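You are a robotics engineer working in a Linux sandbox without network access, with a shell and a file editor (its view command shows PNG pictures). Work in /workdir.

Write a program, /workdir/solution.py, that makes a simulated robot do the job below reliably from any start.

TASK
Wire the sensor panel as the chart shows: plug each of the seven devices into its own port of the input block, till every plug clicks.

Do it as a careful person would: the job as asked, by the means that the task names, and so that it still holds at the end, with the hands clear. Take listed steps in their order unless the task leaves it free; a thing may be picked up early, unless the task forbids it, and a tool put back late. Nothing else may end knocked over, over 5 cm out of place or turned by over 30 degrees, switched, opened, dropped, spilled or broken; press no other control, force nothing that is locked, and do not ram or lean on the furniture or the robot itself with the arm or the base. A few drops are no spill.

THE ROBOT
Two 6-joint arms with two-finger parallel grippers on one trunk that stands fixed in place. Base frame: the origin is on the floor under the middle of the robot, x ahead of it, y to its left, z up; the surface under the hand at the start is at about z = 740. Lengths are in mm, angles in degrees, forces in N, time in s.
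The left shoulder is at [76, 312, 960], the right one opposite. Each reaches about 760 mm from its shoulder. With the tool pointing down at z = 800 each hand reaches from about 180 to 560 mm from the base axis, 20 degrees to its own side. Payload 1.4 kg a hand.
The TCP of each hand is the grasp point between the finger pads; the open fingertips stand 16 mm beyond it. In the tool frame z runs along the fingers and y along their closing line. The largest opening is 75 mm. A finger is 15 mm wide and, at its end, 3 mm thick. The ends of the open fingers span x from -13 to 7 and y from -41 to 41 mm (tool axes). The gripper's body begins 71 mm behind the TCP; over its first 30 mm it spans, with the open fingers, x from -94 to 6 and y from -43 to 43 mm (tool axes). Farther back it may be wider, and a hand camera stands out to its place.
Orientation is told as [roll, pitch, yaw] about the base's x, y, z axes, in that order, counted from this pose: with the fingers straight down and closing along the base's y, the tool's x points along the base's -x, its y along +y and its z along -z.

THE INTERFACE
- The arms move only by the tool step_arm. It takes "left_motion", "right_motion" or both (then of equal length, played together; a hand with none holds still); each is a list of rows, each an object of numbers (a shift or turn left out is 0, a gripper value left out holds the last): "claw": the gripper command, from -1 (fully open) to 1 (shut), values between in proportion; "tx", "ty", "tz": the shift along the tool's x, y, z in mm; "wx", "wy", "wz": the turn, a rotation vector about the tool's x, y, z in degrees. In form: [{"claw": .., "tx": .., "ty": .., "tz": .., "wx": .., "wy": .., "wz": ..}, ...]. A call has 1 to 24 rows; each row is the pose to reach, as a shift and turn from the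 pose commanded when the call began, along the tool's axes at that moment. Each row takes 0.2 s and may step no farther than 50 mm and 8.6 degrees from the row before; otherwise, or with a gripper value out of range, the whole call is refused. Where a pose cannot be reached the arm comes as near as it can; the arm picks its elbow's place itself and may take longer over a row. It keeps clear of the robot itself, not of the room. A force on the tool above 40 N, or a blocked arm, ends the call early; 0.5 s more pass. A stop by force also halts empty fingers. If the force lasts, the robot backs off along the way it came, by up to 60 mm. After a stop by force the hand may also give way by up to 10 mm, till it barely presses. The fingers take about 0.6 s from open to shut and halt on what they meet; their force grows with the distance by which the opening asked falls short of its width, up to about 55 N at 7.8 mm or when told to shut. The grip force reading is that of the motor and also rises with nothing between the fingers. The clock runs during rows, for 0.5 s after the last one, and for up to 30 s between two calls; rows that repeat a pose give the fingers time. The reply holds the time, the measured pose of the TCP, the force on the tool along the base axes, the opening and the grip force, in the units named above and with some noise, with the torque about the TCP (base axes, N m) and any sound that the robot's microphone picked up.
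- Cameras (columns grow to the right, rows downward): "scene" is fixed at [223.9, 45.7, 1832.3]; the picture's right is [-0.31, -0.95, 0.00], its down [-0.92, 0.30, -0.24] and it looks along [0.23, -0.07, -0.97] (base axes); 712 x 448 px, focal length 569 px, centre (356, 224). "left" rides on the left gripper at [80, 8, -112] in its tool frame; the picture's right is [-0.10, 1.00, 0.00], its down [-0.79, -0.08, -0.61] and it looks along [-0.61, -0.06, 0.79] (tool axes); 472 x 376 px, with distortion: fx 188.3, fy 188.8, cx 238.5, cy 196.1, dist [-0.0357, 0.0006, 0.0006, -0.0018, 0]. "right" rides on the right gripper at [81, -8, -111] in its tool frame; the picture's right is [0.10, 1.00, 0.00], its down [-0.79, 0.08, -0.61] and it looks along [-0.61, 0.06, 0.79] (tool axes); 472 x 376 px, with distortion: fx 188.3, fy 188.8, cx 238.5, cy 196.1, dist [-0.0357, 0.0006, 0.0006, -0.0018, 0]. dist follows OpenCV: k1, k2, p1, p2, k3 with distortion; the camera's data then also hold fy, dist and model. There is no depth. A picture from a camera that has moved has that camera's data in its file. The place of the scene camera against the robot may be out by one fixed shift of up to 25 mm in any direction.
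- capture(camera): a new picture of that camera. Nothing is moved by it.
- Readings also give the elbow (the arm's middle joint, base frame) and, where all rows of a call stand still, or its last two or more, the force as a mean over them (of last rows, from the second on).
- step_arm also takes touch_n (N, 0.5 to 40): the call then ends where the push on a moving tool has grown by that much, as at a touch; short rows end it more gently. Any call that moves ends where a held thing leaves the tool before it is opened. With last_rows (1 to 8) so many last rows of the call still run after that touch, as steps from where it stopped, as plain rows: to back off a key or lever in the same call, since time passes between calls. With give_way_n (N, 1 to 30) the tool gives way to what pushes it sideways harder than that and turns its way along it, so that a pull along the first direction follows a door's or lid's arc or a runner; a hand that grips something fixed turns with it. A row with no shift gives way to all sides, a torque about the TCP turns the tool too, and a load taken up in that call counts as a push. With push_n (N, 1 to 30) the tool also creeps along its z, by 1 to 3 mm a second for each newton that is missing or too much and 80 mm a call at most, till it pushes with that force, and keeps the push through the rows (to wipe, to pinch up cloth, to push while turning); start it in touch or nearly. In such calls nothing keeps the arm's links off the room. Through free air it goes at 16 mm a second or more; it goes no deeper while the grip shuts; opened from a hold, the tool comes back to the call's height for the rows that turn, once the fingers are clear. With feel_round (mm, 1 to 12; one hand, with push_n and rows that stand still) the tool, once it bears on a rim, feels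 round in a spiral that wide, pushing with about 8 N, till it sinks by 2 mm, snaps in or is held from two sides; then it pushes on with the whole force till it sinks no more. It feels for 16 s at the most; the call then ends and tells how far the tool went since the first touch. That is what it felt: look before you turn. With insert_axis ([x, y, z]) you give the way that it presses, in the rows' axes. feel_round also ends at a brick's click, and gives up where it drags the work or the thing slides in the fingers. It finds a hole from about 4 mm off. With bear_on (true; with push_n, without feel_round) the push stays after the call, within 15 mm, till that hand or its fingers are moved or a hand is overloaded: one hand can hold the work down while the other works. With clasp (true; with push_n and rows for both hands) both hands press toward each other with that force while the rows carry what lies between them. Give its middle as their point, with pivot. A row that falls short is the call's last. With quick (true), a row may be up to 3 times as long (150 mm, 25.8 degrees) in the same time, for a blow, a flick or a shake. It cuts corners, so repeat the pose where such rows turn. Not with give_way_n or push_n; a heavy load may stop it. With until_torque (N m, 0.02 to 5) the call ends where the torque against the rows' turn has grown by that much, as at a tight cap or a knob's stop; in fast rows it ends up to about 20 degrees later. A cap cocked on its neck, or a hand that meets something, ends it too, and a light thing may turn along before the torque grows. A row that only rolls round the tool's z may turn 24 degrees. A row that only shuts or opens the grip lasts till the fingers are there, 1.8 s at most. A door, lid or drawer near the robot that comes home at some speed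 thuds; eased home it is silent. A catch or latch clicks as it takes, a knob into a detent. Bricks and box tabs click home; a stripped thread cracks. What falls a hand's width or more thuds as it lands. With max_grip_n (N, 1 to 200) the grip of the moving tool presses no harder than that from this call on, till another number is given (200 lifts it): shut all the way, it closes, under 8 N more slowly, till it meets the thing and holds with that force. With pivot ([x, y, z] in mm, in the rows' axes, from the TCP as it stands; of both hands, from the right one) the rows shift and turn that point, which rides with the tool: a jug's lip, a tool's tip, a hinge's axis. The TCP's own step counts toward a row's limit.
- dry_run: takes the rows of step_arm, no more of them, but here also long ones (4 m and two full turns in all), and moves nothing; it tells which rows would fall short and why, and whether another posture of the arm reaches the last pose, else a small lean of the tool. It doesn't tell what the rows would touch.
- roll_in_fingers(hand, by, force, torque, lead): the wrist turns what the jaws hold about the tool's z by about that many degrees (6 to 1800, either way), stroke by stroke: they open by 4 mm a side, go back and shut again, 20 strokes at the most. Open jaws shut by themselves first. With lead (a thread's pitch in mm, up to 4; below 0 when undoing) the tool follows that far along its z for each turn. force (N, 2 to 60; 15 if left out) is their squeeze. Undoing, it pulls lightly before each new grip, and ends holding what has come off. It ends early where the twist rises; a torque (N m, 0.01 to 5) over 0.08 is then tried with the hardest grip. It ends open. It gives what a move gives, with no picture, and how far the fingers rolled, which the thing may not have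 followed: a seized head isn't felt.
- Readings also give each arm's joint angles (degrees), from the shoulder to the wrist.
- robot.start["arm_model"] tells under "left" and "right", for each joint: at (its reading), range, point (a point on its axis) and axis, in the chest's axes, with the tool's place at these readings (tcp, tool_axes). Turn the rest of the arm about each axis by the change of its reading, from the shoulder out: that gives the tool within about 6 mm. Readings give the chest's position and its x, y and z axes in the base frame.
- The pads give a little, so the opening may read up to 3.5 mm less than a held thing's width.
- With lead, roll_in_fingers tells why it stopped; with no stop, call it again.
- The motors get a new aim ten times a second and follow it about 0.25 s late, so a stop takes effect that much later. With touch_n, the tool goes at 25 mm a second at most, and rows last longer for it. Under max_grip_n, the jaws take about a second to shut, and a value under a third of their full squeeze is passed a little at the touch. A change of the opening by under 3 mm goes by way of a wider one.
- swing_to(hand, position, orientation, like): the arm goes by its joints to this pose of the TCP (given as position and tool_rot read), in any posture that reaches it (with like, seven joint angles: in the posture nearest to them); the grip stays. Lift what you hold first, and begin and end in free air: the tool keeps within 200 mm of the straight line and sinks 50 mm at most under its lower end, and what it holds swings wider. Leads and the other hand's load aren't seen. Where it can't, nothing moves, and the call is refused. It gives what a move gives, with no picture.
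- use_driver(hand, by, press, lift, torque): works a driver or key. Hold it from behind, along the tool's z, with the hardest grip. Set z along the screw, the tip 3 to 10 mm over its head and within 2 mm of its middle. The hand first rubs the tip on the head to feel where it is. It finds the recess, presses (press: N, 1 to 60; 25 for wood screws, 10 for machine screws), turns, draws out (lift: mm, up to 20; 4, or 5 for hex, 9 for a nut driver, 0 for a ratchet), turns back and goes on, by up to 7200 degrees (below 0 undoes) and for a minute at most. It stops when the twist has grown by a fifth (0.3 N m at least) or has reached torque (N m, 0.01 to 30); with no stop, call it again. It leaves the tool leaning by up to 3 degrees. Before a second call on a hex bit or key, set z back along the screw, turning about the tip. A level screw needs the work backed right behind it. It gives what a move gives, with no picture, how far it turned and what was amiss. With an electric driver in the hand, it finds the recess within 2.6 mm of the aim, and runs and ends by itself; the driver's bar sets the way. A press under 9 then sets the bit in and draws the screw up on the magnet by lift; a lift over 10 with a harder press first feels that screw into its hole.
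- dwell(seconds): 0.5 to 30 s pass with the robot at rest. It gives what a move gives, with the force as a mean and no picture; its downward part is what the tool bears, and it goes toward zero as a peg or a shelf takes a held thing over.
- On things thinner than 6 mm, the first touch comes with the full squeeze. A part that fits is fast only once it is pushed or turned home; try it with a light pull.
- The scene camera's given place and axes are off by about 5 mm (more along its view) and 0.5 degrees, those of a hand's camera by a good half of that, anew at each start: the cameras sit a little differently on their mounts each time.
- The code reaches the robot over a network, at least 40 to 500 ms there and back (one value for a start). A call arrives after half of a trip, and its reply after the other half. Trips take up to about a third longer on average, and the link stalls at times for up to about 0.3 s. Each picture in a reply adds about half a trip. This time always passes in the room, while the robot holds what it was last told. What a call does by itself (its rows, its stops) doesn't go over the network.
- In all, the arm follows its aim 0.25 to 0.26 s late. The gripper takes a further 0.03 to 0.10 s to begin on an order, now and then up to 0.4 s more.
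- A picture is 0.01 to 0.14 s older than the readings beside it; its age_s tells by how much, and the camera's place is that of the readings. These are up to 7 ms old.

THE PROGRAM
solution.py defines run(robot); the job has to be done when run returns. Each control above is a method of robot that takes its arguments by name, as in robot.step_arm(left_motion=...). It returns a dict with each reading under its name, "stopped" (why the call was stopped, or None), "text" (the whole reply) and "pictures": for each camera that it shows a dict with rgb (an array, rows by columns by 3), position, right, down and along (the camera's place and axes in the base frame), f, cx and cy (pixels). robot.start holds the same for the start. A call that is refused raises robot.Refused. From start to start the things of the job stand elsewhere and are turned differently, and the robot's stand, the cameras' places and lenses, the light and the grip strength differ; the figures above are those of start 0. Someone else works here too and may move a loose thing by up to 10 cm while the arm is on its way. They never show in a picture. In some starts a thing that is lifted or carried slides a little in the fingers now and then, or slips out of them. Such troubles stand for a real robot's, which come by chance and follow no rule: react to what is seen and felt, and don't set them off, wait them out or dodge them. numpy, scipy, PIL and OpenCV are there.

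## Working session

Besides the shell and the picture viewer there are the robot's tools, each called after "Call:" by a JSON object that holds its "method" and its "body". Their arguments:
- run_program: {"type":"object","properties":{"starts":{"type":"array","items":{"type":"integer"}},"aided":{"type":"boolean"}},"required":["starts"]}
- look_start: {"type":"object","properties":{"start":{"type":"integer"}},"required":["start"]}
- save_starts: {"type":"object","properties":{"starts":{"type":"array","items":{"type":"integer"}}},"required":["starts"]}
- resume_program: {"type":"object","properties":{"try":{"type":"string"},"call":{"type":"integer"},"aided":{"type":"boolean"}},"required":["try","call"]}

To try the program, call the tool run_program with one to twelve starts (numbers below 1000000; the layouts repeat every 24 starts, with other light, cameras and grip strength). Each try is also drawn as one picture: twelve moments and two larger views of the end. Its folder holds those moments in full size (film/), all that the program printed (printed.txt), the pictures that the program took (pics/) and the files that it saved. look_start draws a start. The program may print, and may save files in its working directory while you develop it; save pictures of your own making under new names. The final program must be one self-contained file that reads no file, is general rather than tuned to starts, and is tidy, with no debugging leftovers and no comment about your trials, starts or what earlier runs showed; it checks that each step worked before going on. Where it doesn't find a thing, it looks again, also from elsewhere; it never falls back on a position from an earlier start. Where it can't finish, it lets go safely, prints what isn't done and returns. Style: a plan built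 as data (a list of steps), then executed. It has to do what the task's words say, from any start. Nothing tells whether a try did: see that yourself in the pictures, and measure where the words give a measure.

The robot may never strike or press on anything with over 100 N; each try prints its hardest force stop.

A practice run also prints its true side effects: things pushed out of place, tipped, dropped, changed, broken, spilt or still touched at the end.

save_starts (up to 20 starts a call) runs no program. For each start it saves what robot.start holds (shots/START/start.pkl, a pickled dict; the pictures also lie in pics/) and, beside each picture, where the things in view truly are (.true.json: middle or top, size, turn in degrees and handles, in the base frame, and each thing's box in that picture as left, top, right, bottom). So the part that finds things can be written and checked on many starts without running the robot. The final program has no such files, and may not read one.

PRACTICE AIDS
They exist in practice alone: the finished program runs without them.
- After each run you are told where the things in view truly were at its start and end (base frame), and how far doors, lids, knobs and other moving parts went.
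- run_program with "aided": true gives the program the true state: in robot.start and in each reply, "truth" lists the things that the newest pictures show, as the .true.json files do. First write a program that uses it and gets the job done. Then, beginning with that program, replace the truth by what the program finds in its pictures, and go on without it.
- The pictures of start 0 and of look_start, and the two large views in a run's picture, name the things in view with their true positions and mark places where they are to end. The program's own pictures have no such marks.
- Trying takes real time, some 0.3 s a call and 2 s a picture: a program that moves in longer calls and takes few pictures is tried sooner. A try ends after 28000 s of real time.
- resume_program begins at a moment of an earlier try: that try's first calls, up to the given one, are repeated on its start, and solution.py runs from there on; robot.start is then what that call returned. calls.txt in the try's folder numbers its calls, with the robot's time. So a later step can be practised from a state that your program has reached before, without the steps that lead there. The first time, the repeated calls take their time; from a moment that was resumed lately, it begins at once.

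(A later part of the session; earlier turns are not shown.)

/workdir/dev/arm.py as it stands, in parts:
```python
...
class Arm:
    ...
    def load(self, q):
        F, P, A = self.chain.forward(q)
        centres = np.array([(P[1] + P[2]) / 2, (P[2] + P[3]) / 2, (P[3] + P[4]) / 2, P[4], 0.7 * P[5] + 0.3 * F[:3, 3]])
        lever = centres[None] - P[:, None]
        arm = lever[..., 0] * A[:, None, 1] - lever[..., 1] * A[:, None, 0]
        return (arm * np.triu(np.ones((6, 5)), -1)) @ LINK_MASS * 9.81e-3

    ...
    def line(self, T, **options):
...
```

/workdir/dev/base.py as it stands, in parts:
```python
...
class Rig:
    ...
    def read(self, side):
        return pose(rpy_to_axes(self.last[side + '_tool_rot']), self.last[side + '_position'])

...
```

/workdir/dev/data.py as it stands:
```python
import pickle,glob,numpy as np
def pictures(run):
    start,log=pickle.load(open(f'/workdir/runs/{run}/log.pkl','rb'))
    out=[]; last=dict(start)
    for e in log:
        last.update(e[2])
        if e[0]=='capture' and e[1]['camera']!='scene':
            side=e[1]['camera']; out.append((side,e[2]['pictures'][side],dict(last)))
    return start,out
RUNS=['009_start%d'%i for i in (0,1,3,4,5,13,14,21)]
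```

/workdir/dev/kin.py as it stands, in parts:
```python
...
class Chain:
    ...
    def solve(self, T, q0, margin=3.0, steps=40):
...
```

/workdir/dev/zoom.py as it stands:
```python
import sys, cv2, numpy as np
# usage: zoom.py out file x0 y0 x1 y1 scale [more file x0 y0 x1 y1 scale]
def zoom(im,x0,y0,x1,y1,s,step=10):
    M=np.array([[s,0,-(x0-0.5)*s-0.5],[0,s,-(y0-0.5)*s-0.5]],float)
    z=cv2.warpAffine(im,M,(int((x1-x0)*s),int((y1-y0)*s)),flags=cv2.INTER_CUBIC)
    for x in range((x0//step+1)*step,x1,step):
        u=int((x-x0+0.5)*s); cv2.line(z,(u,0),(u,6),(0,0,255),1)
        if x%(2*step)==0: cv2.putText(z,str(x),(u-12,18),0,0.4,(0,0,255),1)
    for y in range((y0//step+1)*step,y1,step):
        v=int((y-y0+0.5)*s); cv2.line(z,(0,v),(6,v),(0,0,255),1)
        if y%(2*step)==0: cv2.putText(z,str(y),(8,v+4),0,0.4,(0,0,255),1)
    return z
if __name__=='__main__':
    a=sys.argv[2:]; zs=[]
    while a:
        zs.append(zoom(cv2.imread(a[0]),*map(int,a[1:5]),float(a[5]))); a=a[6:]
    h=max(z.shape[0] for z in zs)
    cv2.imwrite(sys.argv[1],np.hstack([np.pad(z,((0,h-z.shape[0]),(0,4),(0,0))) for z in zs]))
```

View /workdir/tmp/c.png

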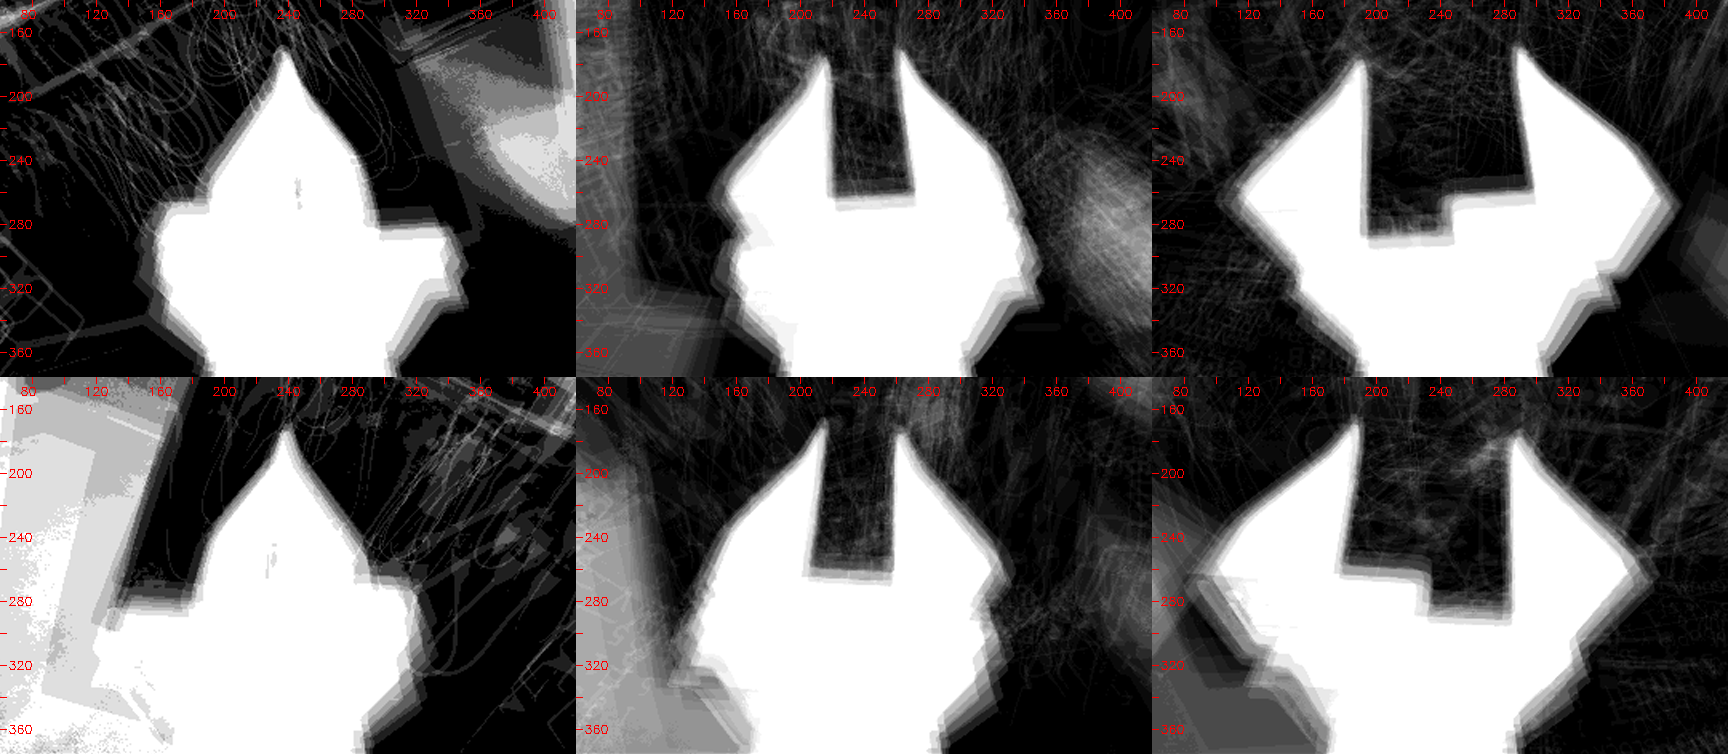

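```bash
cd /workdir; mkdir -p src; cat > src/a_geometry.py <<'E'


# ---------------------------------------------------------------- geometry

UP = np.array([0.0, 0.0, 1.0])
DOWN_POSE = np.diag([-1.0, 1.0, -1.0])


def unit(v):
    v = np.asarray(v, float)
    return v / (np.linalg.norm(v, axis=-1, keepdims=True) + 1e-12)


def rot(axis, degrees):
    return cv2.Rodrigues(unit(axis) * math.radians(degrees))[0]


def rotvec(R):
    return Rotation.from_matrix(R).as_rotvec()


def pose(R, p):
    T = np.eye(4)
    T[:3, :3], T[:3, 3] = R, p
    return T


def inv(T):
    return pose(T[:3, :3].T, -T[:3, :3].T @ T[:3, 3])


def placed(T, points):
    return np.asarray(points, float) @ T[:3, :3].T + T[:3, 3]


def shifted(T, by):
    return pose(T[:3, :3], T[:3, 3] + by)


def nudged(T, d):
    """T shifted by d[:3] (mm) and turned about its own origin by d[3:] (radians), in the outer axes."""
    return pose(cv2.Rodrigues(np.asarray(d[3:], float))[0] @ T[:3, :3], T[:3, 3] + d[:3])


def difference(A, B):
    """The nudge that takes A to B."""
    return np.r_[B[:3, 3] - A[:3, 3], rotvec(B[:3, :3] @ A[:3, :3].T)]


def between(A, B, share):
    return nudged(A, share * difference(A, B))


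def apart(A, B):
    """Distance (mm) and angle (degrees) between two poses."""
    d = difference(A, B)
    return np.linalg.norm(d[:3]), math.degrees(np.linalg.norm(d[3:]))


def squared_up(columns):
    u, _, vt = np.linalg.svd(np.array(columns, float).T)
    return u @ vt


def tool_axes(yaw, tilt):
    """At yaw 0 the hand's camera is on the robot's side of the fingers; a positive tilt lowers it."""
    return rot(UP, yaw) @ rot([0, 1, 0], -tilt) @ DOWN_POSE


def heading(degrees, rise=0.0):
    a, b = np.broadcast_arrays(np.radians(degrees), np.radians(rise))
    return np.stack([np.cos(a) * np.cos(b), np.sin(a) * np.cos(b), np.sin(b)], -1)


def grid(*ranges):
    return np.stack(np.meshgrid(*ranges, indexing='ij'), -1).reshape(-1, len(ranges)).astype(float)


def ramp(value, low, high):
    return np.clip((value - low) / (high - low), 0, 1)
E
cat > src/b_view.py <<'E'


# ---------------------------------------------------------------- pictures

def sample(image, uv):
    flat = uv.reshape(-1, 2).astype(np.float32)
    n = len(flat)
    flat = np.concatenate([flat, np.zeros((1024 - n % 1024, 2), np.float32)]).reshape(-1, 1024, 2)
    out = cv2.remap(image, flat, None, cv2.INTER_LINEAR, borderMode=cv2.BORDER_REPLICATE)
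    return out.reshape((-1,) + image.shape[2:])[:n].reshape(uv.shape[:-1] + image.shape[2:])


class View:
    """A picture and the pose T of its camera (camera axes: right, down, along)."""

    def __init__(self, picture):
        self.rgb = np.asarray(picture['rgb'])[:, :, :3].astype(np.float32)
        self.height, self.width = self.rgb.shape[:2]
        self.focus = np.array([picture['f'], picture.get('fy', picture['f'])])
        self.centre = np.array([picture['cx'], picture['cy']])
        self.distortion = [float(k) for k in picture.get('dist', [0] * 5)]
        self.told = pose(squared_up([picture['right'], picture['down'], picture['along']]), picture['position'])
        self.T = self.told
        self.blind = np.zeros((self.height, self.width), bool)
        r, g, b = np.moveaxis(self.rgb, 2, 0)
        total = r + g + b + 40
        self.channel = {'light': 0.5 * np.log(total), 'yellow': (r + g - 2 * b) / total, 'green': 3 * (g - r) / total}

    def project(self, points, T=None):
        T = self.T if T is None else T
        Q = (np.asarray(points, float) - T[:3, 3]) @ T[:3, :3]
        z = np.maximum(Q[..., 2], 1e-3)
        x, y = np.clip(Q[..., 0] / z, -2.5, 2.5), np.clip(Q[..., 1] / z, -2.5, 2.5)
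        k1, k2, p1, p2, _ = self.distortion
        r2 = np.minimum(x * x + y * y, 6.0)
        g = 1 + k1 * r2 + k2 * r2 * r2
        x, y = x * g + 2 * p1 * x * y + p2 * (r2 + 2 * x * x), y * g + p1 * (r2 + 2 * y * y) + 2 * p2 * x * y
        return np.stack([x, y], -1) * self.focus + self.centre

    def shows(self, uv):
        u, v = np.round(uv[..., 0]).astype(int), np.round(uv[..., 1]).astype(int)
        inside = (u >= 2) & (u < self.width - 2) & (v >= 2) & (v < self.height - 2)
        return inside & ~self.blind[np.clip(v, 0, self.height - 1), np.clip(u, 0, self.width - 1)]

    def cover(self, bodies, grow, T=None):
        """Mask of the convex bodies (each a set of points), grown by so many pixels."""
        T = self.T if T is None else T
        mask = np.zeros(self.blind.shape, np.uint8)
        for body in bodies:
            uv = self.project(body[(body - T[:3, 3]) @ T[:3, 2] > 5], T)
            if len(uv) > 2:
                cv2.fillConvexPoly(mask, cv2.convexHull(np.round(uv).astype(np.int32)), 1)
        return cv2.dilate(mask, cv2.getStructuringElement(cv2.MORPH_ELLIPSE, (2 * grow + 1,) * 2)) > 0


class Outline:
    """Points on the edges of a known body; a camera's pose is found by laying them on a picture's edges."""

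    def __init__(self):
        self.rows, self.boxes = [], []

    def add(self, point, along, out, channel, sign, faces=(UP, -UP), part=''):
        """`sign` is 1 where the channel is higher inside the body, -1 where it is lower, 0 where either may be."""
        self.rows.append((point, along, out, *faces, channel, sign, part))

    def add_box(self, low, high, channel, sign, spacing):
        low, high, eye = np.array(low, float), np.array(high, float), np.eye(3)
        self.boxes.append((low, high))
        for i, sj, sk in itertools.product(range(3), (-1, 1), (-1, 1)):
            face_j, face_k = sj * eye[(i + 1) % 3], sk * eye[(i + 2) % 3]
            count = round((high[i] - low[i]) / spacing)
            for step in range(1, count):
                point = (low + high) / 2 + (high - low) * ((step / count - 0.5) * eye[i] + (face_j + face_k) / 2)
                self.add(point, eye[i], face_j + face_k, channel, sign, (face_j, face_k))

    def add_dark_disc(self, centre, radius, part=''):
        for out in heading(np.arange(0, 360, 30)):
            self.add(centre + radius * out, np.cross(UP, out), out, 'light', -1, part=part)

    def finish(self):
        (self.point, self.along, self.out, self.face1, self.face2,
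         self.channel, self.sign, self.part) = (np.array(column) for column in zip(*self.rows))
        return self

    def hides(self, eye, points):
        ray = eye - points
        ray = np.where(np.abs(ray) < 1e-6, 1e-6, ray)
        hidden = np.zeros(points.shape[:-1], bool)
        for low, high in self.boxes:
            a, b = (low + 0.3 - points) / ray, (high - 0.3 - points) / ray
            enter, leave = np.minimum(a, b).max(-1), np.maximum(a, b).min(-1)
            hidden |= (enter < leave) & (leave > 0) & (enter < 1)
        return hidden

    def match(self, view, T, reach, without=()):
        """The points in sight, their pixels and normals, how far off along these an edge is seen, and whether one is."""
        ray = unit(T[:3, 3] - self.point)
        f1, f2 = (ray * self.face1).sum(1), (ray * self.face2).sum(1)
        use = np.where(self.sign == 0, np.maximum(f1, f2) > 0.05, (f1 * f2 < 0) & (np.maximum(f1, f2) > 0.2))
        uv = view.project(self.point, T)
        use &= view.shows(uv) & (ray @ T[:3, 2] < -0.3) & ~np.isin(self.part, list(without))
        use[use] = ~self.hides(T[:3, 3], self.point[use])
        index, uv = np.flatnonzero(use), uv[use]
        normal = unit(view.project(self.point[index] + 0.5 * self.along[index], T) - uv)[:, ::-1] * [1, -1]
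        normal *= np.sign(((view.project(self.point[index] + 0.5 * self.out[index], T) - uv) * normal).sum(1))[:, None]
        steps = np.arange(-reach - 1.5, reach + 1.6, 0.5)
        spots = uv[:, None] + normal[:, None] * steps[:, None]
        profile = np.zeros(spots.shape[:2], np.float32)
        for name, image in view.channel.items():
            rows = self.channel[index] == name
            profile[rows] = sample(image, spots[rows])
        drop, sign = profile[:, :-4] - profile[:, 4:], self.sign[index][:, None]
        drop = np.where(sign == 0, np.abs(drop), drop * sign)
        middle = drop[:, 1:-1]
        peak = (middle >= drop[:, :-2]) & (middle > drop[:, 2:]) & (middle > 0.045)
        score = peak * np.sqrt(np.abs(middle)) * (1 - 0.5 * (steps[3:-3] / reach) ** 2)
        i, k = np.arange(len(index)), score.argmax(1)
        a, b, c = drop[i, k], drop[i, k + 1], drop[i, k + 2]
        offset = steps[k + 3] + 0.25 * (a - c) / np.minimum(a - 2 * b + c, -1e-6)
        return index, uv, normal, offset, (score[i, k] > 0) & view.shows(spots[i, k + 3])

    def track(self, view, T, reaches, spread, without=()):
        """The fitted camera pose, the share of edge points that it explains, and its information matrix."""
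        start, prior = T, np.repeat(spread, 3) ** -2.0
        for reach in reaches:
            index, uv, normal, offset, found = self.match(view, T, reach, without)
            if found.sum() < 25:
                return start, 0.0, np.zeros((6, 6))
            points, seen, normal = self.point[index[found]], (uv + normal * offset[:, None])[found], normal[found]
            now = view.project(points, T)
            error = ((seen - now) * normal).sum(1)
            J = np.stack([((view.project(points, nudged(T, d)) - now) * normal).sum(1) for d in np.eye(6) * 1e-4], 1) * 1e4
            moved, step = difference(start, T), np.zeros(6)
            for _ in range(4):
                weight = 0.5 / (1 + ((error - J @ step) / max(0.4, 0.25 * reach)) ** 2) ** 2
                information = J.T @ (J * weight[:, None])
                step = np.linalg.solve(information + np.diag(prior), J.T @ (weight * error) - prior * moved)
            T = nudged(T, step)
        return T, float((np.abs(error - J @ step) < 0.8).sum() / len(index)), information
E
cat > src/c_panel.py <<'E'


# ---------------------------------------------------------------- the panel
# Panel frame: origin on the table under the panel's middle, x away from the robot, y to the left.

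PLATE, BLOCK = (104.6, 184.5), (95.2, 51.5)        # half sizes
DEVICE_HALF_WIDTH, DEVICE_FROM, DEVICE_TO = 14.9, 113.0, 181.5
PLATE_TOP = 10.0
BOX_TOP, SOCKET_TOP = PLATE_TOP + 22.0, PLATE_TOP + 27.6
DEVICE_SOCKET_Y, PORT_Y = 127.9, 21.0
BORE = {'yellow': 4.2, 'green': 5.05, 'black': 5.9}
DEVICES = {'NETWORK': (72, 1, 'green'), 'BIN A': (24, 1, 'yellow'), 'BIN B': (-24, 1, 'yellow'), 'BIN C': (-72, 1, 'yellow'),
           'SUPPLY': (72, -1, 'black'), 'NEST': (24, -1, 'yellow'), 'VACUUM': (-24, -1, 'yellow')}
PORTS = {'NET': (72, 1, 'green'), '1': (24, 1, 'yellow'), '3': (-24, 1, 'yellow'), '5': (-72, 1, 'yellow'),
         '24 V': (72, -1, 'black'), '2': (24, -1, 'yellow'), '6': (-72, -1, 'yellow')}
SOCKETS = {name: np.array([x, side * y, SOCKET_TOP])
           for table, y in ((DEVICES, DEVICE_SOCKET_Y), (PORTS, PORT_Y)) for name, (x, side, _) in table.items()}
CAP = np.array([-24, -PORT_Y, PLATE_TOP + 32.7])


def device_box(name):
    x, side, _ = DEVICES[name]
    near, far = sorted([side * DEVICE_FROM, side * DEVICE_TO])
    return np.array([x - DEVICE_HALF_WIDTH, near, PLATE_TOP]), np.array([x + DEVICE_HALF_WIDTH, far, BOX_TOP])


def panel_outline():
    outline = Outline()
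    outline.add_box([-PLATE[0], -PLATE[1], PLATE_TOP - 4], [*PLATE, PLATE_TOP], 'yellow', 1, 5)
    outline.add_box([-BLOCK[0], -BLOCK[1], PLATE_TOP], [*BLOCK, BOX_TOP], 'light', 0, 5)
    for name, (x, side, colour) in DEVICES.items():
        channel, sign = ('light', -1) if colour == 'black' else (colour, 1)
        outline.add_box(*device_box(name), channel, sign, 4)
        for edge, y in itertools.product((-1, 1), np.linspace(145, 177, 8)):
            outline.add([x + 8.3 * edge, side * y, BOX_TOP + 0.2], [0, 1, 0], [edge, 0, 0], channel, -sign)
    for name, (_, _, colour) in {**DEVICES, **PORTS}.items():
        outline.add_dark_disc(SOCKETS[name], BORE[colour], name)
    outline.add_dark_disc(CAP, 9.1)
    for x, y in itertools.product((-96, 96), (-90, 90)):
        outline.add_dark_disc(np.array([x, y, PLATE_TOP]), 3.35)
    return outline.finish()


PANEL = panel_outline()


def panel_pattern(points):
    """Weights of table, yellow and green at these points of the panel's plan."""
    x, y = points[..., 0], points[..., 1]
    beyond = np.maximum(np.abs(x) - PLATE[0], np.abs(y) - PLATE[1])
    weights = np.stack([np.where(beyond < 0, -1.0, 0.5 * (beyond < 25)), -1.0 * (beyond < 0), 0.0 * x], -1)
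    for name, (_, _, colour) in DEVICES.items():
        low, high = device_box(name)
        if colour != 'black':
            weights[(x > low[0]) & (x < high[0]) & (y > low[1]) & (y < high[1]), 1 if colour == 'yellow' else 2] = 3.0
    return weights.astype(np.float32)


def find_panel(view, table_z):
    """Searches a whole picture for the panel. Gives the camera's pose in the panel frame, share and information."""
    cell, eye = 4.0, view.told[:3, 3]
    xs, ys = eye[0] + np.arange(-500, 501, cell), eye[1] + np.arange(-600, 601, cell)
    uv = view.project(grid(xs, ys, [table_z + 0.7 * BOX_TOP]).reshape(len(xs), len(ys), 3), view.told)
    yellow, green = sample(view.channel['yellow'], uv), sample(view.channel['green'], uv)
    plan = np.dstack([ramp(-yellow, 0.08, 0.16), ramp(yellow, 0.25, 0.45), ramp(green, 0.3, 0.5) * (yellow > -0.1)])
    plan = (plan * view.shows(uv)[..., None]).astype(np.float32)
    span = np.arange(-232, 233, cell)
    cells = grid(span, span, [0]).reshape(len(span), len(span), 3)
    guesses = []
    for turn in range(-32, 33, 4):
        score = cv2.matchTemplate(plan, panel_pattern(cells @ rot(UP, turn)), cv2.TM_CCORR)
        i, j = np.unravel_index(score.argmax(), score.shape)
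        guesses.append((score[i, j], turn, xs[i] - span[0], ys[j] - span[0]))
    fits = [PANEL.track(view, inv(pose(rot(UP, turn), [x, y, table_z])) @ view.told,
                        [12, 12, 10, 8, 8, 6, 6, 5, 4, 3, 2, 2], (20, 0.08)) for _, turn, x, y in sorted(guesses)[-3:]]
    return max(fits, key=lambda fit: fit[1])
E
cat > src/d_hand.py <<'E'


# ---------------------------------------------------------------- the hand's shape (tool frame)

FINGER_CORNER = np.array([7.0, 0.0, 16.0])      # the fingertips' corner on the camera's side


def hand_silhouette(gap):
    """Convex pieces of the gripper that its own camera sees."""
    def piece(outline, side=1, offset=0.0):
        return np.array([[7, side * (offset + y), z] for y, z in outline], float)
    pieces = [piece([(-47, -54), (47, -54), (47, -92), (30, -112), (30, -150), (-30, -150), (-30, -112), (-47, -92)])]
    for side in (-1, 1):
        pieces.append(piece([(0, 16), (3, 16), (8, -4), (0, -4)], side, gap / 2))
        pieces.append(piece([(0, -4), (8, -4), (27, -40), (30, -58), (20, -80), (0, -80)], side, gap / 2))
    return pieces
E
cat > src/0_head.py <<'E'
import itertools
import math

import cv2
import numpy as np
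from scipy.spatial.transform import Rotation
E
cat > dev/new.py <<'E'
import glob,os,sys,pickle,time
sys.path.insert(0,'/workdir/dev')
for _f in sorted(glob.glob('/workdir/src/*.py')):
    exec(compile(open(_f).read(),_f,'exec'))
from data import *
from zoom import zoom
np.set_printoptions(precision=2,suppress=True,linewidth=200)
def tile(ims,cols):
    h=max(i.shape[0] for i in ims); w=max(i.shape[1] for i in ims)
    rows=(len(ims)+cols-1)//cols
    M=np.zeros((rows*h,cols*w,3),np.uint8)
    for k,i in enumerate(ims): M[(k//cols)*h:(k//cols)*h+i.shape[0],(k%cols)*w:(k%cols)*w+i.shape[1]]=i
    return M
def bgr(view,s=1):
    return cv2.resize(np.ascontiguousarray(view.rgb[:,:,::-1]).clip(0,255).astype(np.uint8),None,fx=s,fy=s,interpolation=cv2.INTER_CUBIC)
def overlay(view,M,T,s=2,without=()):
    im=bgr(view,s)
    idx,uv,n,off,found=M.match(view,T,2,without)
    for p,o,f in zip(uv,off,found):
        cv2.circle(im,tuple(((p+0.5)*s-0.5).round().astype(int)),1,(0,255,0) if f and abs(o)<0.8 else (0,0,255),-1)
    return im
def reading_of(rep,side):
    return pose(Rotation.from_euler('xyz',rep[side+'_tool_rot'],degrees=True).as_matrix()@DOWN_POSE,rep[side+'_position'])
E
cat > tmp/t1.py <<'E'
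exec(open('/workdir/dev/new.py').read())
out={}
for r in RUNS:
    st,ps=pictures(r); line=[]
    t=time.time()
    for k,(s,p,rep) in enumerate(ps):
        mount=inv(reading_of(st,s))@View(st['pictures'][s]).told
        v=View(p); v.blind=v.cover(hand_silhouette(rep[s+'_finger_gap']),4,mount)
        T,share,info=find_panel(v,740)
        P=v.told@inv(T)
        out[r,k]=(T,share,info)
        line.append('%.2f'%share)
        if k in(2,11): line.append('(%.0f %.0f %.0f %.0f)'%(*P[:3,3],np.degrees(np.arctan2(P[1,0],P[0,0]))))
    print(r,' '.join(line),round((time.time()-t)/18,2))
pickle.dump(out,open('/workdir/tmp/locks.pkl','wb'))
E
python tmp/t1.py
```

```text
009_start0 0.81 0.78 0.80 (472 46 732 1) 0.40 0.91 0.87 0.77 0.71 0.41 0.86 0.89 0.83 (470 34 730 -1) 0.73 0.81 0.85 0.57 0.79 0.73 0.5
009_start1 0.84 0.83 0.84 (475 -26 746 -2) 0.88 0.93 0.90 0.79 0.87 0.75 0.87 0.86 0.84 (469 0 748 2) 0.22 0.84 0.82 0.89 0.36 0.41 0.42
009_start3 0.81 0.80 0.83 (478 -28 737 -2) 0.85 0.89 0.87 0.71 0.88 0.71 0.73 0.69 0.65 (479 -12 739 -3) 0.69 0.73 0.81 0.69 0.63 0.62 0.48
009_start4 0.76 0.80 0.29 (415 -114 740 4) 0.11 0.11 0.15 0.08 0.13 0.28 0.93 0.89 0.86 (433 -115 742 2) 0.87 0.92 0.29 0.78 0.82 0.40 0.4
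009_start5 0.80 0.80 0.38 (461 -10 726 3) 0.37 0.87 0.86 0.76 0.76 0.24 0.87 0.82 0.32 (461 -24 728 6) 0.79 0.86 0.82 0.81 0.46 0.15 0.42
009_start13 0.86 0.86 0.84 (473 29 739 1) 0.40 0.95 0.88 0.87 0.81 0.74 0.75 0.81 0.75 (482 42 743 0) 0.80 0.86 0.77 0.50 0.72 0.63 0.38
009_start14 0.85 0.84 0.83 (473 -15 733 -3) 0.44 0.96 0.90 0.82 0.87 0.76 0.81 0.82 0.81 (467 -12 740 1) 0.79 0.89 0.85 0.86 0.71 0.40 0.41
009_start21 0.77 0.72 0.35 (465 -32 738 2) 0.39 0.80 0.80 0.66 0.84 0.58 0.76 0.74 0.73 (478 -12 737 2) 0.76 0.82 0.86 0.77 0.63 0.63 0.49
```

```bash
cd /workdir; cat > tmp/t2.py <<'E'
exec(open('/workdir/dev/new.py').read())
out=pickle.load(open('/workdir/tmp/locks.pkl','rb'))
ims=[]
for r,k in [('009_start4',2),('009_start4',4),('009_start5',2),('009_start21',2),('009_start0',3),('009_start1',17),('009_start13',3),('009_start13',4)]:
    st,ps=pictures(r); s,p,rep=ps[k]
    mount=inv(reading_of(st,s))@View(st['pictures'][s]).told
    v=View(p); v.blind=v.cover(hand_silhouette(rep[s+'_finger_gap']),4,mount)
    im=overlay(v,PANEL,out[r,k][0],1)
    c,_=cv2.findContours(v.blind.astype(np.uint8),cv2.RETR_LIST,cv2.CHAIN_APPROX_NONE); cv2.drawContours(im,c,-1,(255,255,0),1)
    ims.append(im)
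cv2.imwrite('/workdir/tmp/c.png',tile(ims,4))
E
python tmp/t2.py
```

```text
(no output)
```

View /workdir/tmp/c.png

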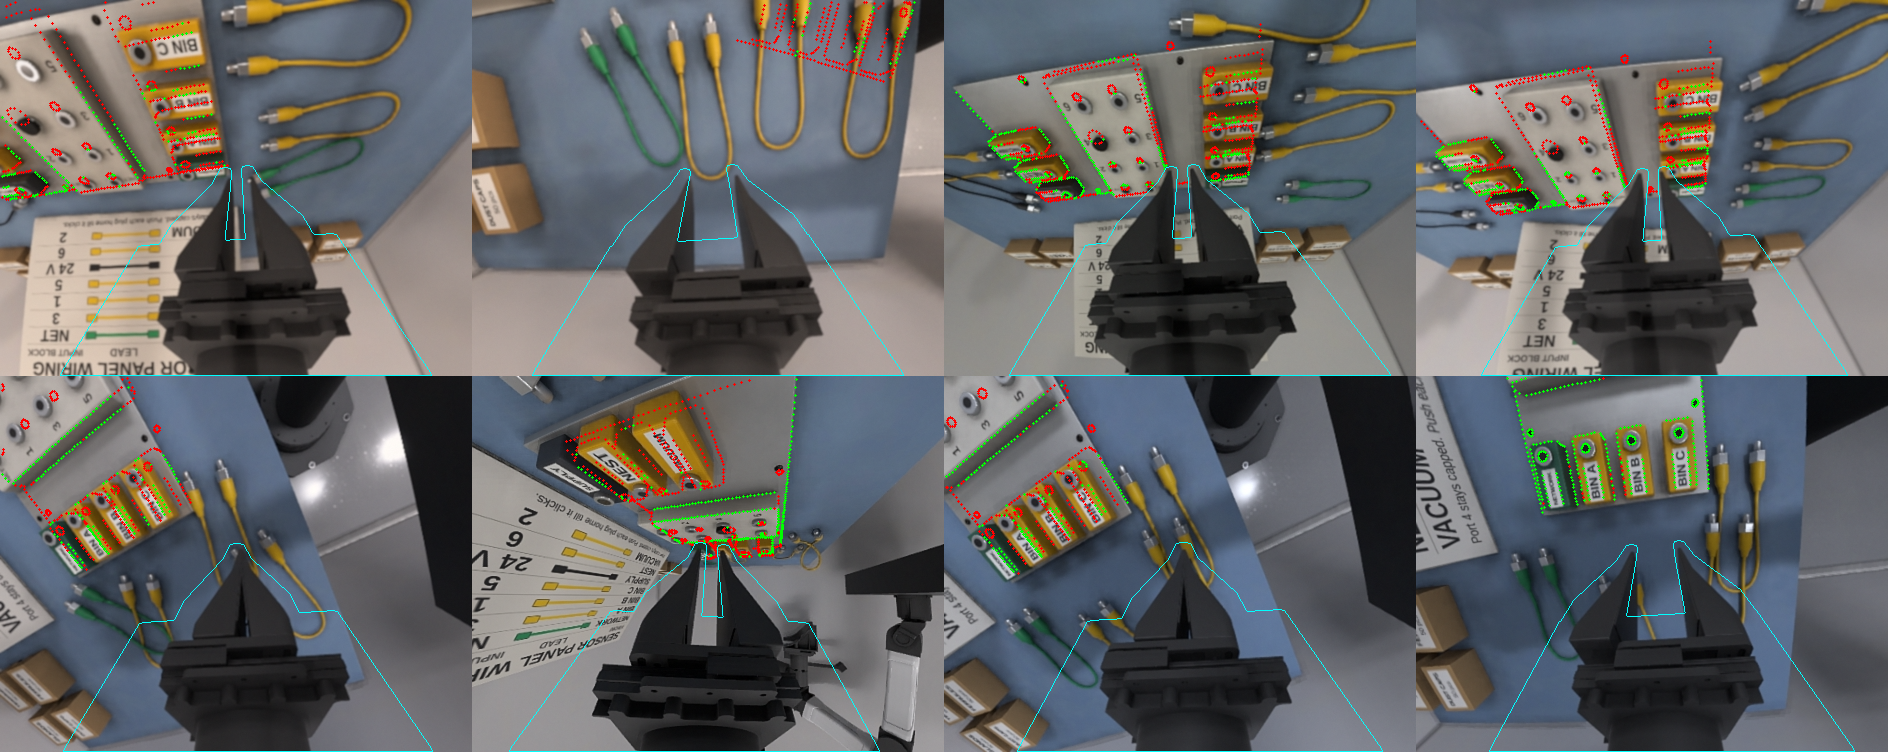

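```bash
cd /workdir; python - <<'E'
import re
s=open('src/c_panel.py').read()
i=s.index("    fits = [PANEL.track")
s=s[:i]+'''    _, turn, x, y = max(guesses)
    return lock_on_panel(view, inv(pose(rot(UP, turn), [x, y, table_z])) @ view.told)


def lock_on_panel(view, T, without=()):
    """Fits the panel's outline from a rough pose, starting again from poses near it until the fit is clear."""
    random = np.random.default_rng(0)
    in_sight = PANEL.point[view.shows(view.project(PANEL.point, T))]
    middle = pose(np.eye(3), in_sight.mean(0) if len(in_sight) else np.zeros(3))
    best = (T, 0.0, np.zeros((6, 6)))
    for attempt in range(16):
        jolt = random.normal(size=6) * [5, 5, 8, 0.05, 0.05, 0.03] * (attempt > 0)
        guess = nudged(middle, jolt) @ inv(middle) @ (best[0] if attempt % 2 else T)
        fit = PANEL.track(view, guess, [12, 12, 10, 8, 8, 6, 6, 5, 4, 3, 2, 2], (20, 0.08), without)
        best = max(best, fit, key=lambda fit: fit[1])
        if best[1] > 0.7:
            break
    return best
'''
open('src/c_panel.py','w').write(s)
E
cat > tmp/t3.py <<'E'
exec(open('/workdir/dev/new.py').read())
st,ps=pictures(RUNS[0])
ms=[inv(reading_of(pictures(r)[0],'left'))@View(pictures(r)[0]['pictures']['left']).told for r in RUNS]
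print(np.array([m[:3,3] for m in ms]).T)
M=ms[0].copy(); M[:3,3]=np.mean([m[:3,3] for m in ms],0)
v=View(ps[0][1])
for uv in [(222,262),(272,258),(298,280),(335,281),(348,310),(342,332),(308,365),(306,376),(190,268),(160,268),(150,310),(155,332),(190,362),(190,376),(112,258),(150,310),(385,268),(358,235),(345,305),(195,288)]:
    K=np.array([[v.focus[0],0,v.centre[0]],[0,v.focus[1],v.centre[1]],[0,0,1]])
    n=cv2.undistortPoints(np.array([[uv]],float),K,np.array(v.distortion)).ravel()
    ray=M[:3,:3]@[*n,1]; print(uv,(M[:3,3]+ray*(7-M[0,3])/ray[0])[1:],end=';')
E
python tmp/t3.py; python tmp/t1.py
```

```text
[[  80.36   79.64   80.39   79.96   79.19   80.42   80.02   80.66]
 [   8.65    8.59    7.35    9.      7.65    6.84    6.84    8.54]
 [-111.67 -111.9  -111.78 -111.8  -111.9  -112.08 -111.74 -111.47]]
(222, 262) [ -6.45 -63.57];(272, 258) [ 15.77 -63.02];(298, 280) [ 24.58 -73.71];(335, 281) [ 38.59 -75.06];(348, 310) [ 39.04 -85.63];(342, 332) [ 34.4  -92.01];(308, 365) [ 21.43 -99.81];(306, 376) [  20.24 -102.24];(190, 268) [-20.56 -65.73];(160, 268) [-34.54 -65.03];(150, 310) [-32.62 -82.71];(155, 332) [-28.13 -89.99];(190, 362) [-14.04 -98.29];(190, 376) [ -13.39 -101.61];(112, 258) [-61.33 -58.41];(150, 310) [-32.62 -82.71];(385, 268) [ 60.28 -71.21];(358, 235) [ 57.82 -53.72];(345, 305) [ 38.7  -83.95];(195, 288) [-16.65 -74.83];009_start0 0.82 0.78 0.80 (472 46 732 1) 0.79 0.91 0.86 0.73 0.70 0.71 0.86 0.89 0.83 (470 34 730 -1) 0.73 0.80 0.85 0.63 0.77 0.73 0.48
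009_start1 0.84 0.83 0.84 (475 -26 746 -2) 0.88 0.93 0.89 0.77 0.87 0.75 0.87 0.85 0.84 (469 0 748 2) 0.77 0.84 0.82 0.89 0.71 0.74 0.36
009_start3 0.80 0.80 0.84 (478 -27 737 -2) 0.85 0.89 0.87 0.71 0.88 0.71 0.73 0.70 0.67 (479 -12 739 -3) 0.73 0.72 0.80 0.72 0.63 0.63 0.54
009_start4 0.76 0.76 0.77 (425 -111 743 0) 0.11 0.13 0.17 0.10 0.14 0.58 0.93 0.89 0.86 (433 -115 742 2) 0.87 0.92 0.86 0.78 0.82 0.77 0.6
009_start5 0.79 0.80 0.79 (467 -5 733 0) 0.82 0.86 0.83 0.75 0.77 0.25 0.87 0.82 0.81 (471 -23 730 2) 0.79 0.85 0.82 0.80 0.75 0.33 0.63
009_start13 0.86 0.86 0.84 (473 29 739 1) 0.79 0.94 0.88 0.85 0.81 0.75 0.75 0.81 0.75 (482 42 743 0) 0.78 0.86 0.76 0.66 0.72 0.63 0.52
009_start14 0.85 0.84 0.83 (473 -15 733 -3) 0.87 0.96 0.89 0.82 0.41 0.76 0.81 0.82 0.80 (467 -12 740 1) 0.77 0.89 0.84 0.86 0.71 0.70 0.46
009_start21 0.78 0.71 0.73 (473 -28 743 -2) 0.76 0.79 0.80 0.70 0.83 0.59 0.76 0.73 0.70 (478 -12 737 2) 0.76 0.81 0.86 0.74 0.64 0.63 0.59
```

```bash
cd /workdir; cat > tmp/t4.py <<'E'
exec(open('/workdir/dev/new.py').read())
out=pickle.load(open('/workdir/tmp/locks.pkl','rb'))
rows=[]
for side,k,ys in (('left',4,(185,345)),('right',14,(-345,-185))):
  row=[]
  for r in RUNS:
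    st,ps=pictures(r); s,p,rep=ps[k if not (r=='009_start4' and side=='left') else 0]
    v=View(p); v.T=out[r,k if not (r=='009_start4' and side=='left') else 0][0]
    xs=np.arange(220,-30,-0.7); yy=np.arange(ys[1],ys[0],-0.7)
    uv=v.project(grid(xs,yy,[8]).reshape(len(xs),len(yy),3))
    im=sample(v.rgb,uv)[:,:,::-1].clip(0,255).astype(np.uint8)
    row.append(np.pad(im,((0,3),(0,3),(0,0))))
    y=v.channel['yellow']; tab=v.rgb[y<-0.12]; yel=v.rgb[y>0.5]; gr=v.rgb[(v.channel['green']>0.55)&(y>-0.1)]
    bl=sample(v.rgb,v.project(np.array([[x,yy,BOX_TOP] for x in(-48,0,48) for yy in (-35,0,35)])))
    print(r,side,'table',np.median(tab,0),np.percentile(tab.sum(1),[5,95])/3,'yellow',np.median(yel,0),'green',np.median(gr,0) if len(gr) else None)
  rows.append(np.hstack(row))
cv2.imwrite('/workdir/tmp/c.png',np.vstack(rows))
E
python tmp/t4.py
```

```text
009_start0 left table [ 86. 101. 123.] [ 66. 125.] yellow [179. 135.  36.] green [33. 79. 55.]
009_start1 left table [ 76.  91. 113.] [ 62.67 113.  ] yellow [157. 124.  37.] green [28. 71. 51.]
009_start3 left table [ 73.  86. 103.] [ 60.67 104.  ] yellow [150. 114.  34.] green [32. 78. 55.]
009_start4 left table [117. 129. 150.] [115.   140.48] yellow [213. 155.  41.] green [ 65. 135.  88.]
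009_start5 left table [ 88. 105. 121.] [ 73.   127.33] yellow [187. 146.  40.] green [27. 67. 47.]
009_start13 left table [ 72.  87. 109.] [ 55.67 113.67] yellow [149. 115.  31.] green [24. 64. 47.]
009_start14 left table [ 82.  97. 113.] [ 72.   119.33] yellow [169. 132.  37.] green [38. 87. 61.]
009_start21 left table [ 87. 101. 119.] [ 75.   122.67] yellow [176. 134.  39.] green [36. 83. 58.]
009_start0 right table [ 90. 108. 133.] [ 63.67 128.67] yellow [159. 128.  35.] green None
009_start1 right table [ 89. 105. 126.] [ 62.67 120.  ] yellow [155. 116.  31.] green None
009_start3 right table [ 95. 109. 128.] [ 69.67 128.33] yellow [157. 116.  30.] green None
009_start4 right table [100. 115. 132.] [ 84.   147.67] yellow [198. 156.  37.] green None
009_start5 right table [ 77.  89. 101.] [74.   98.33] yellow [128.  93.  22.] green None
009_start13 right table [ 78.  94. 116.] [ 61.   114.67] yellow [145. 115.  31.] green None
009_start14 right table [110. 129. 150.] [ 88.   150.67] yellow [193. 146.  41.] green None
009_start21 right table [ 97. 114. 137.] [ 72. 144.] yellow [172. 131.  32.] green None
```

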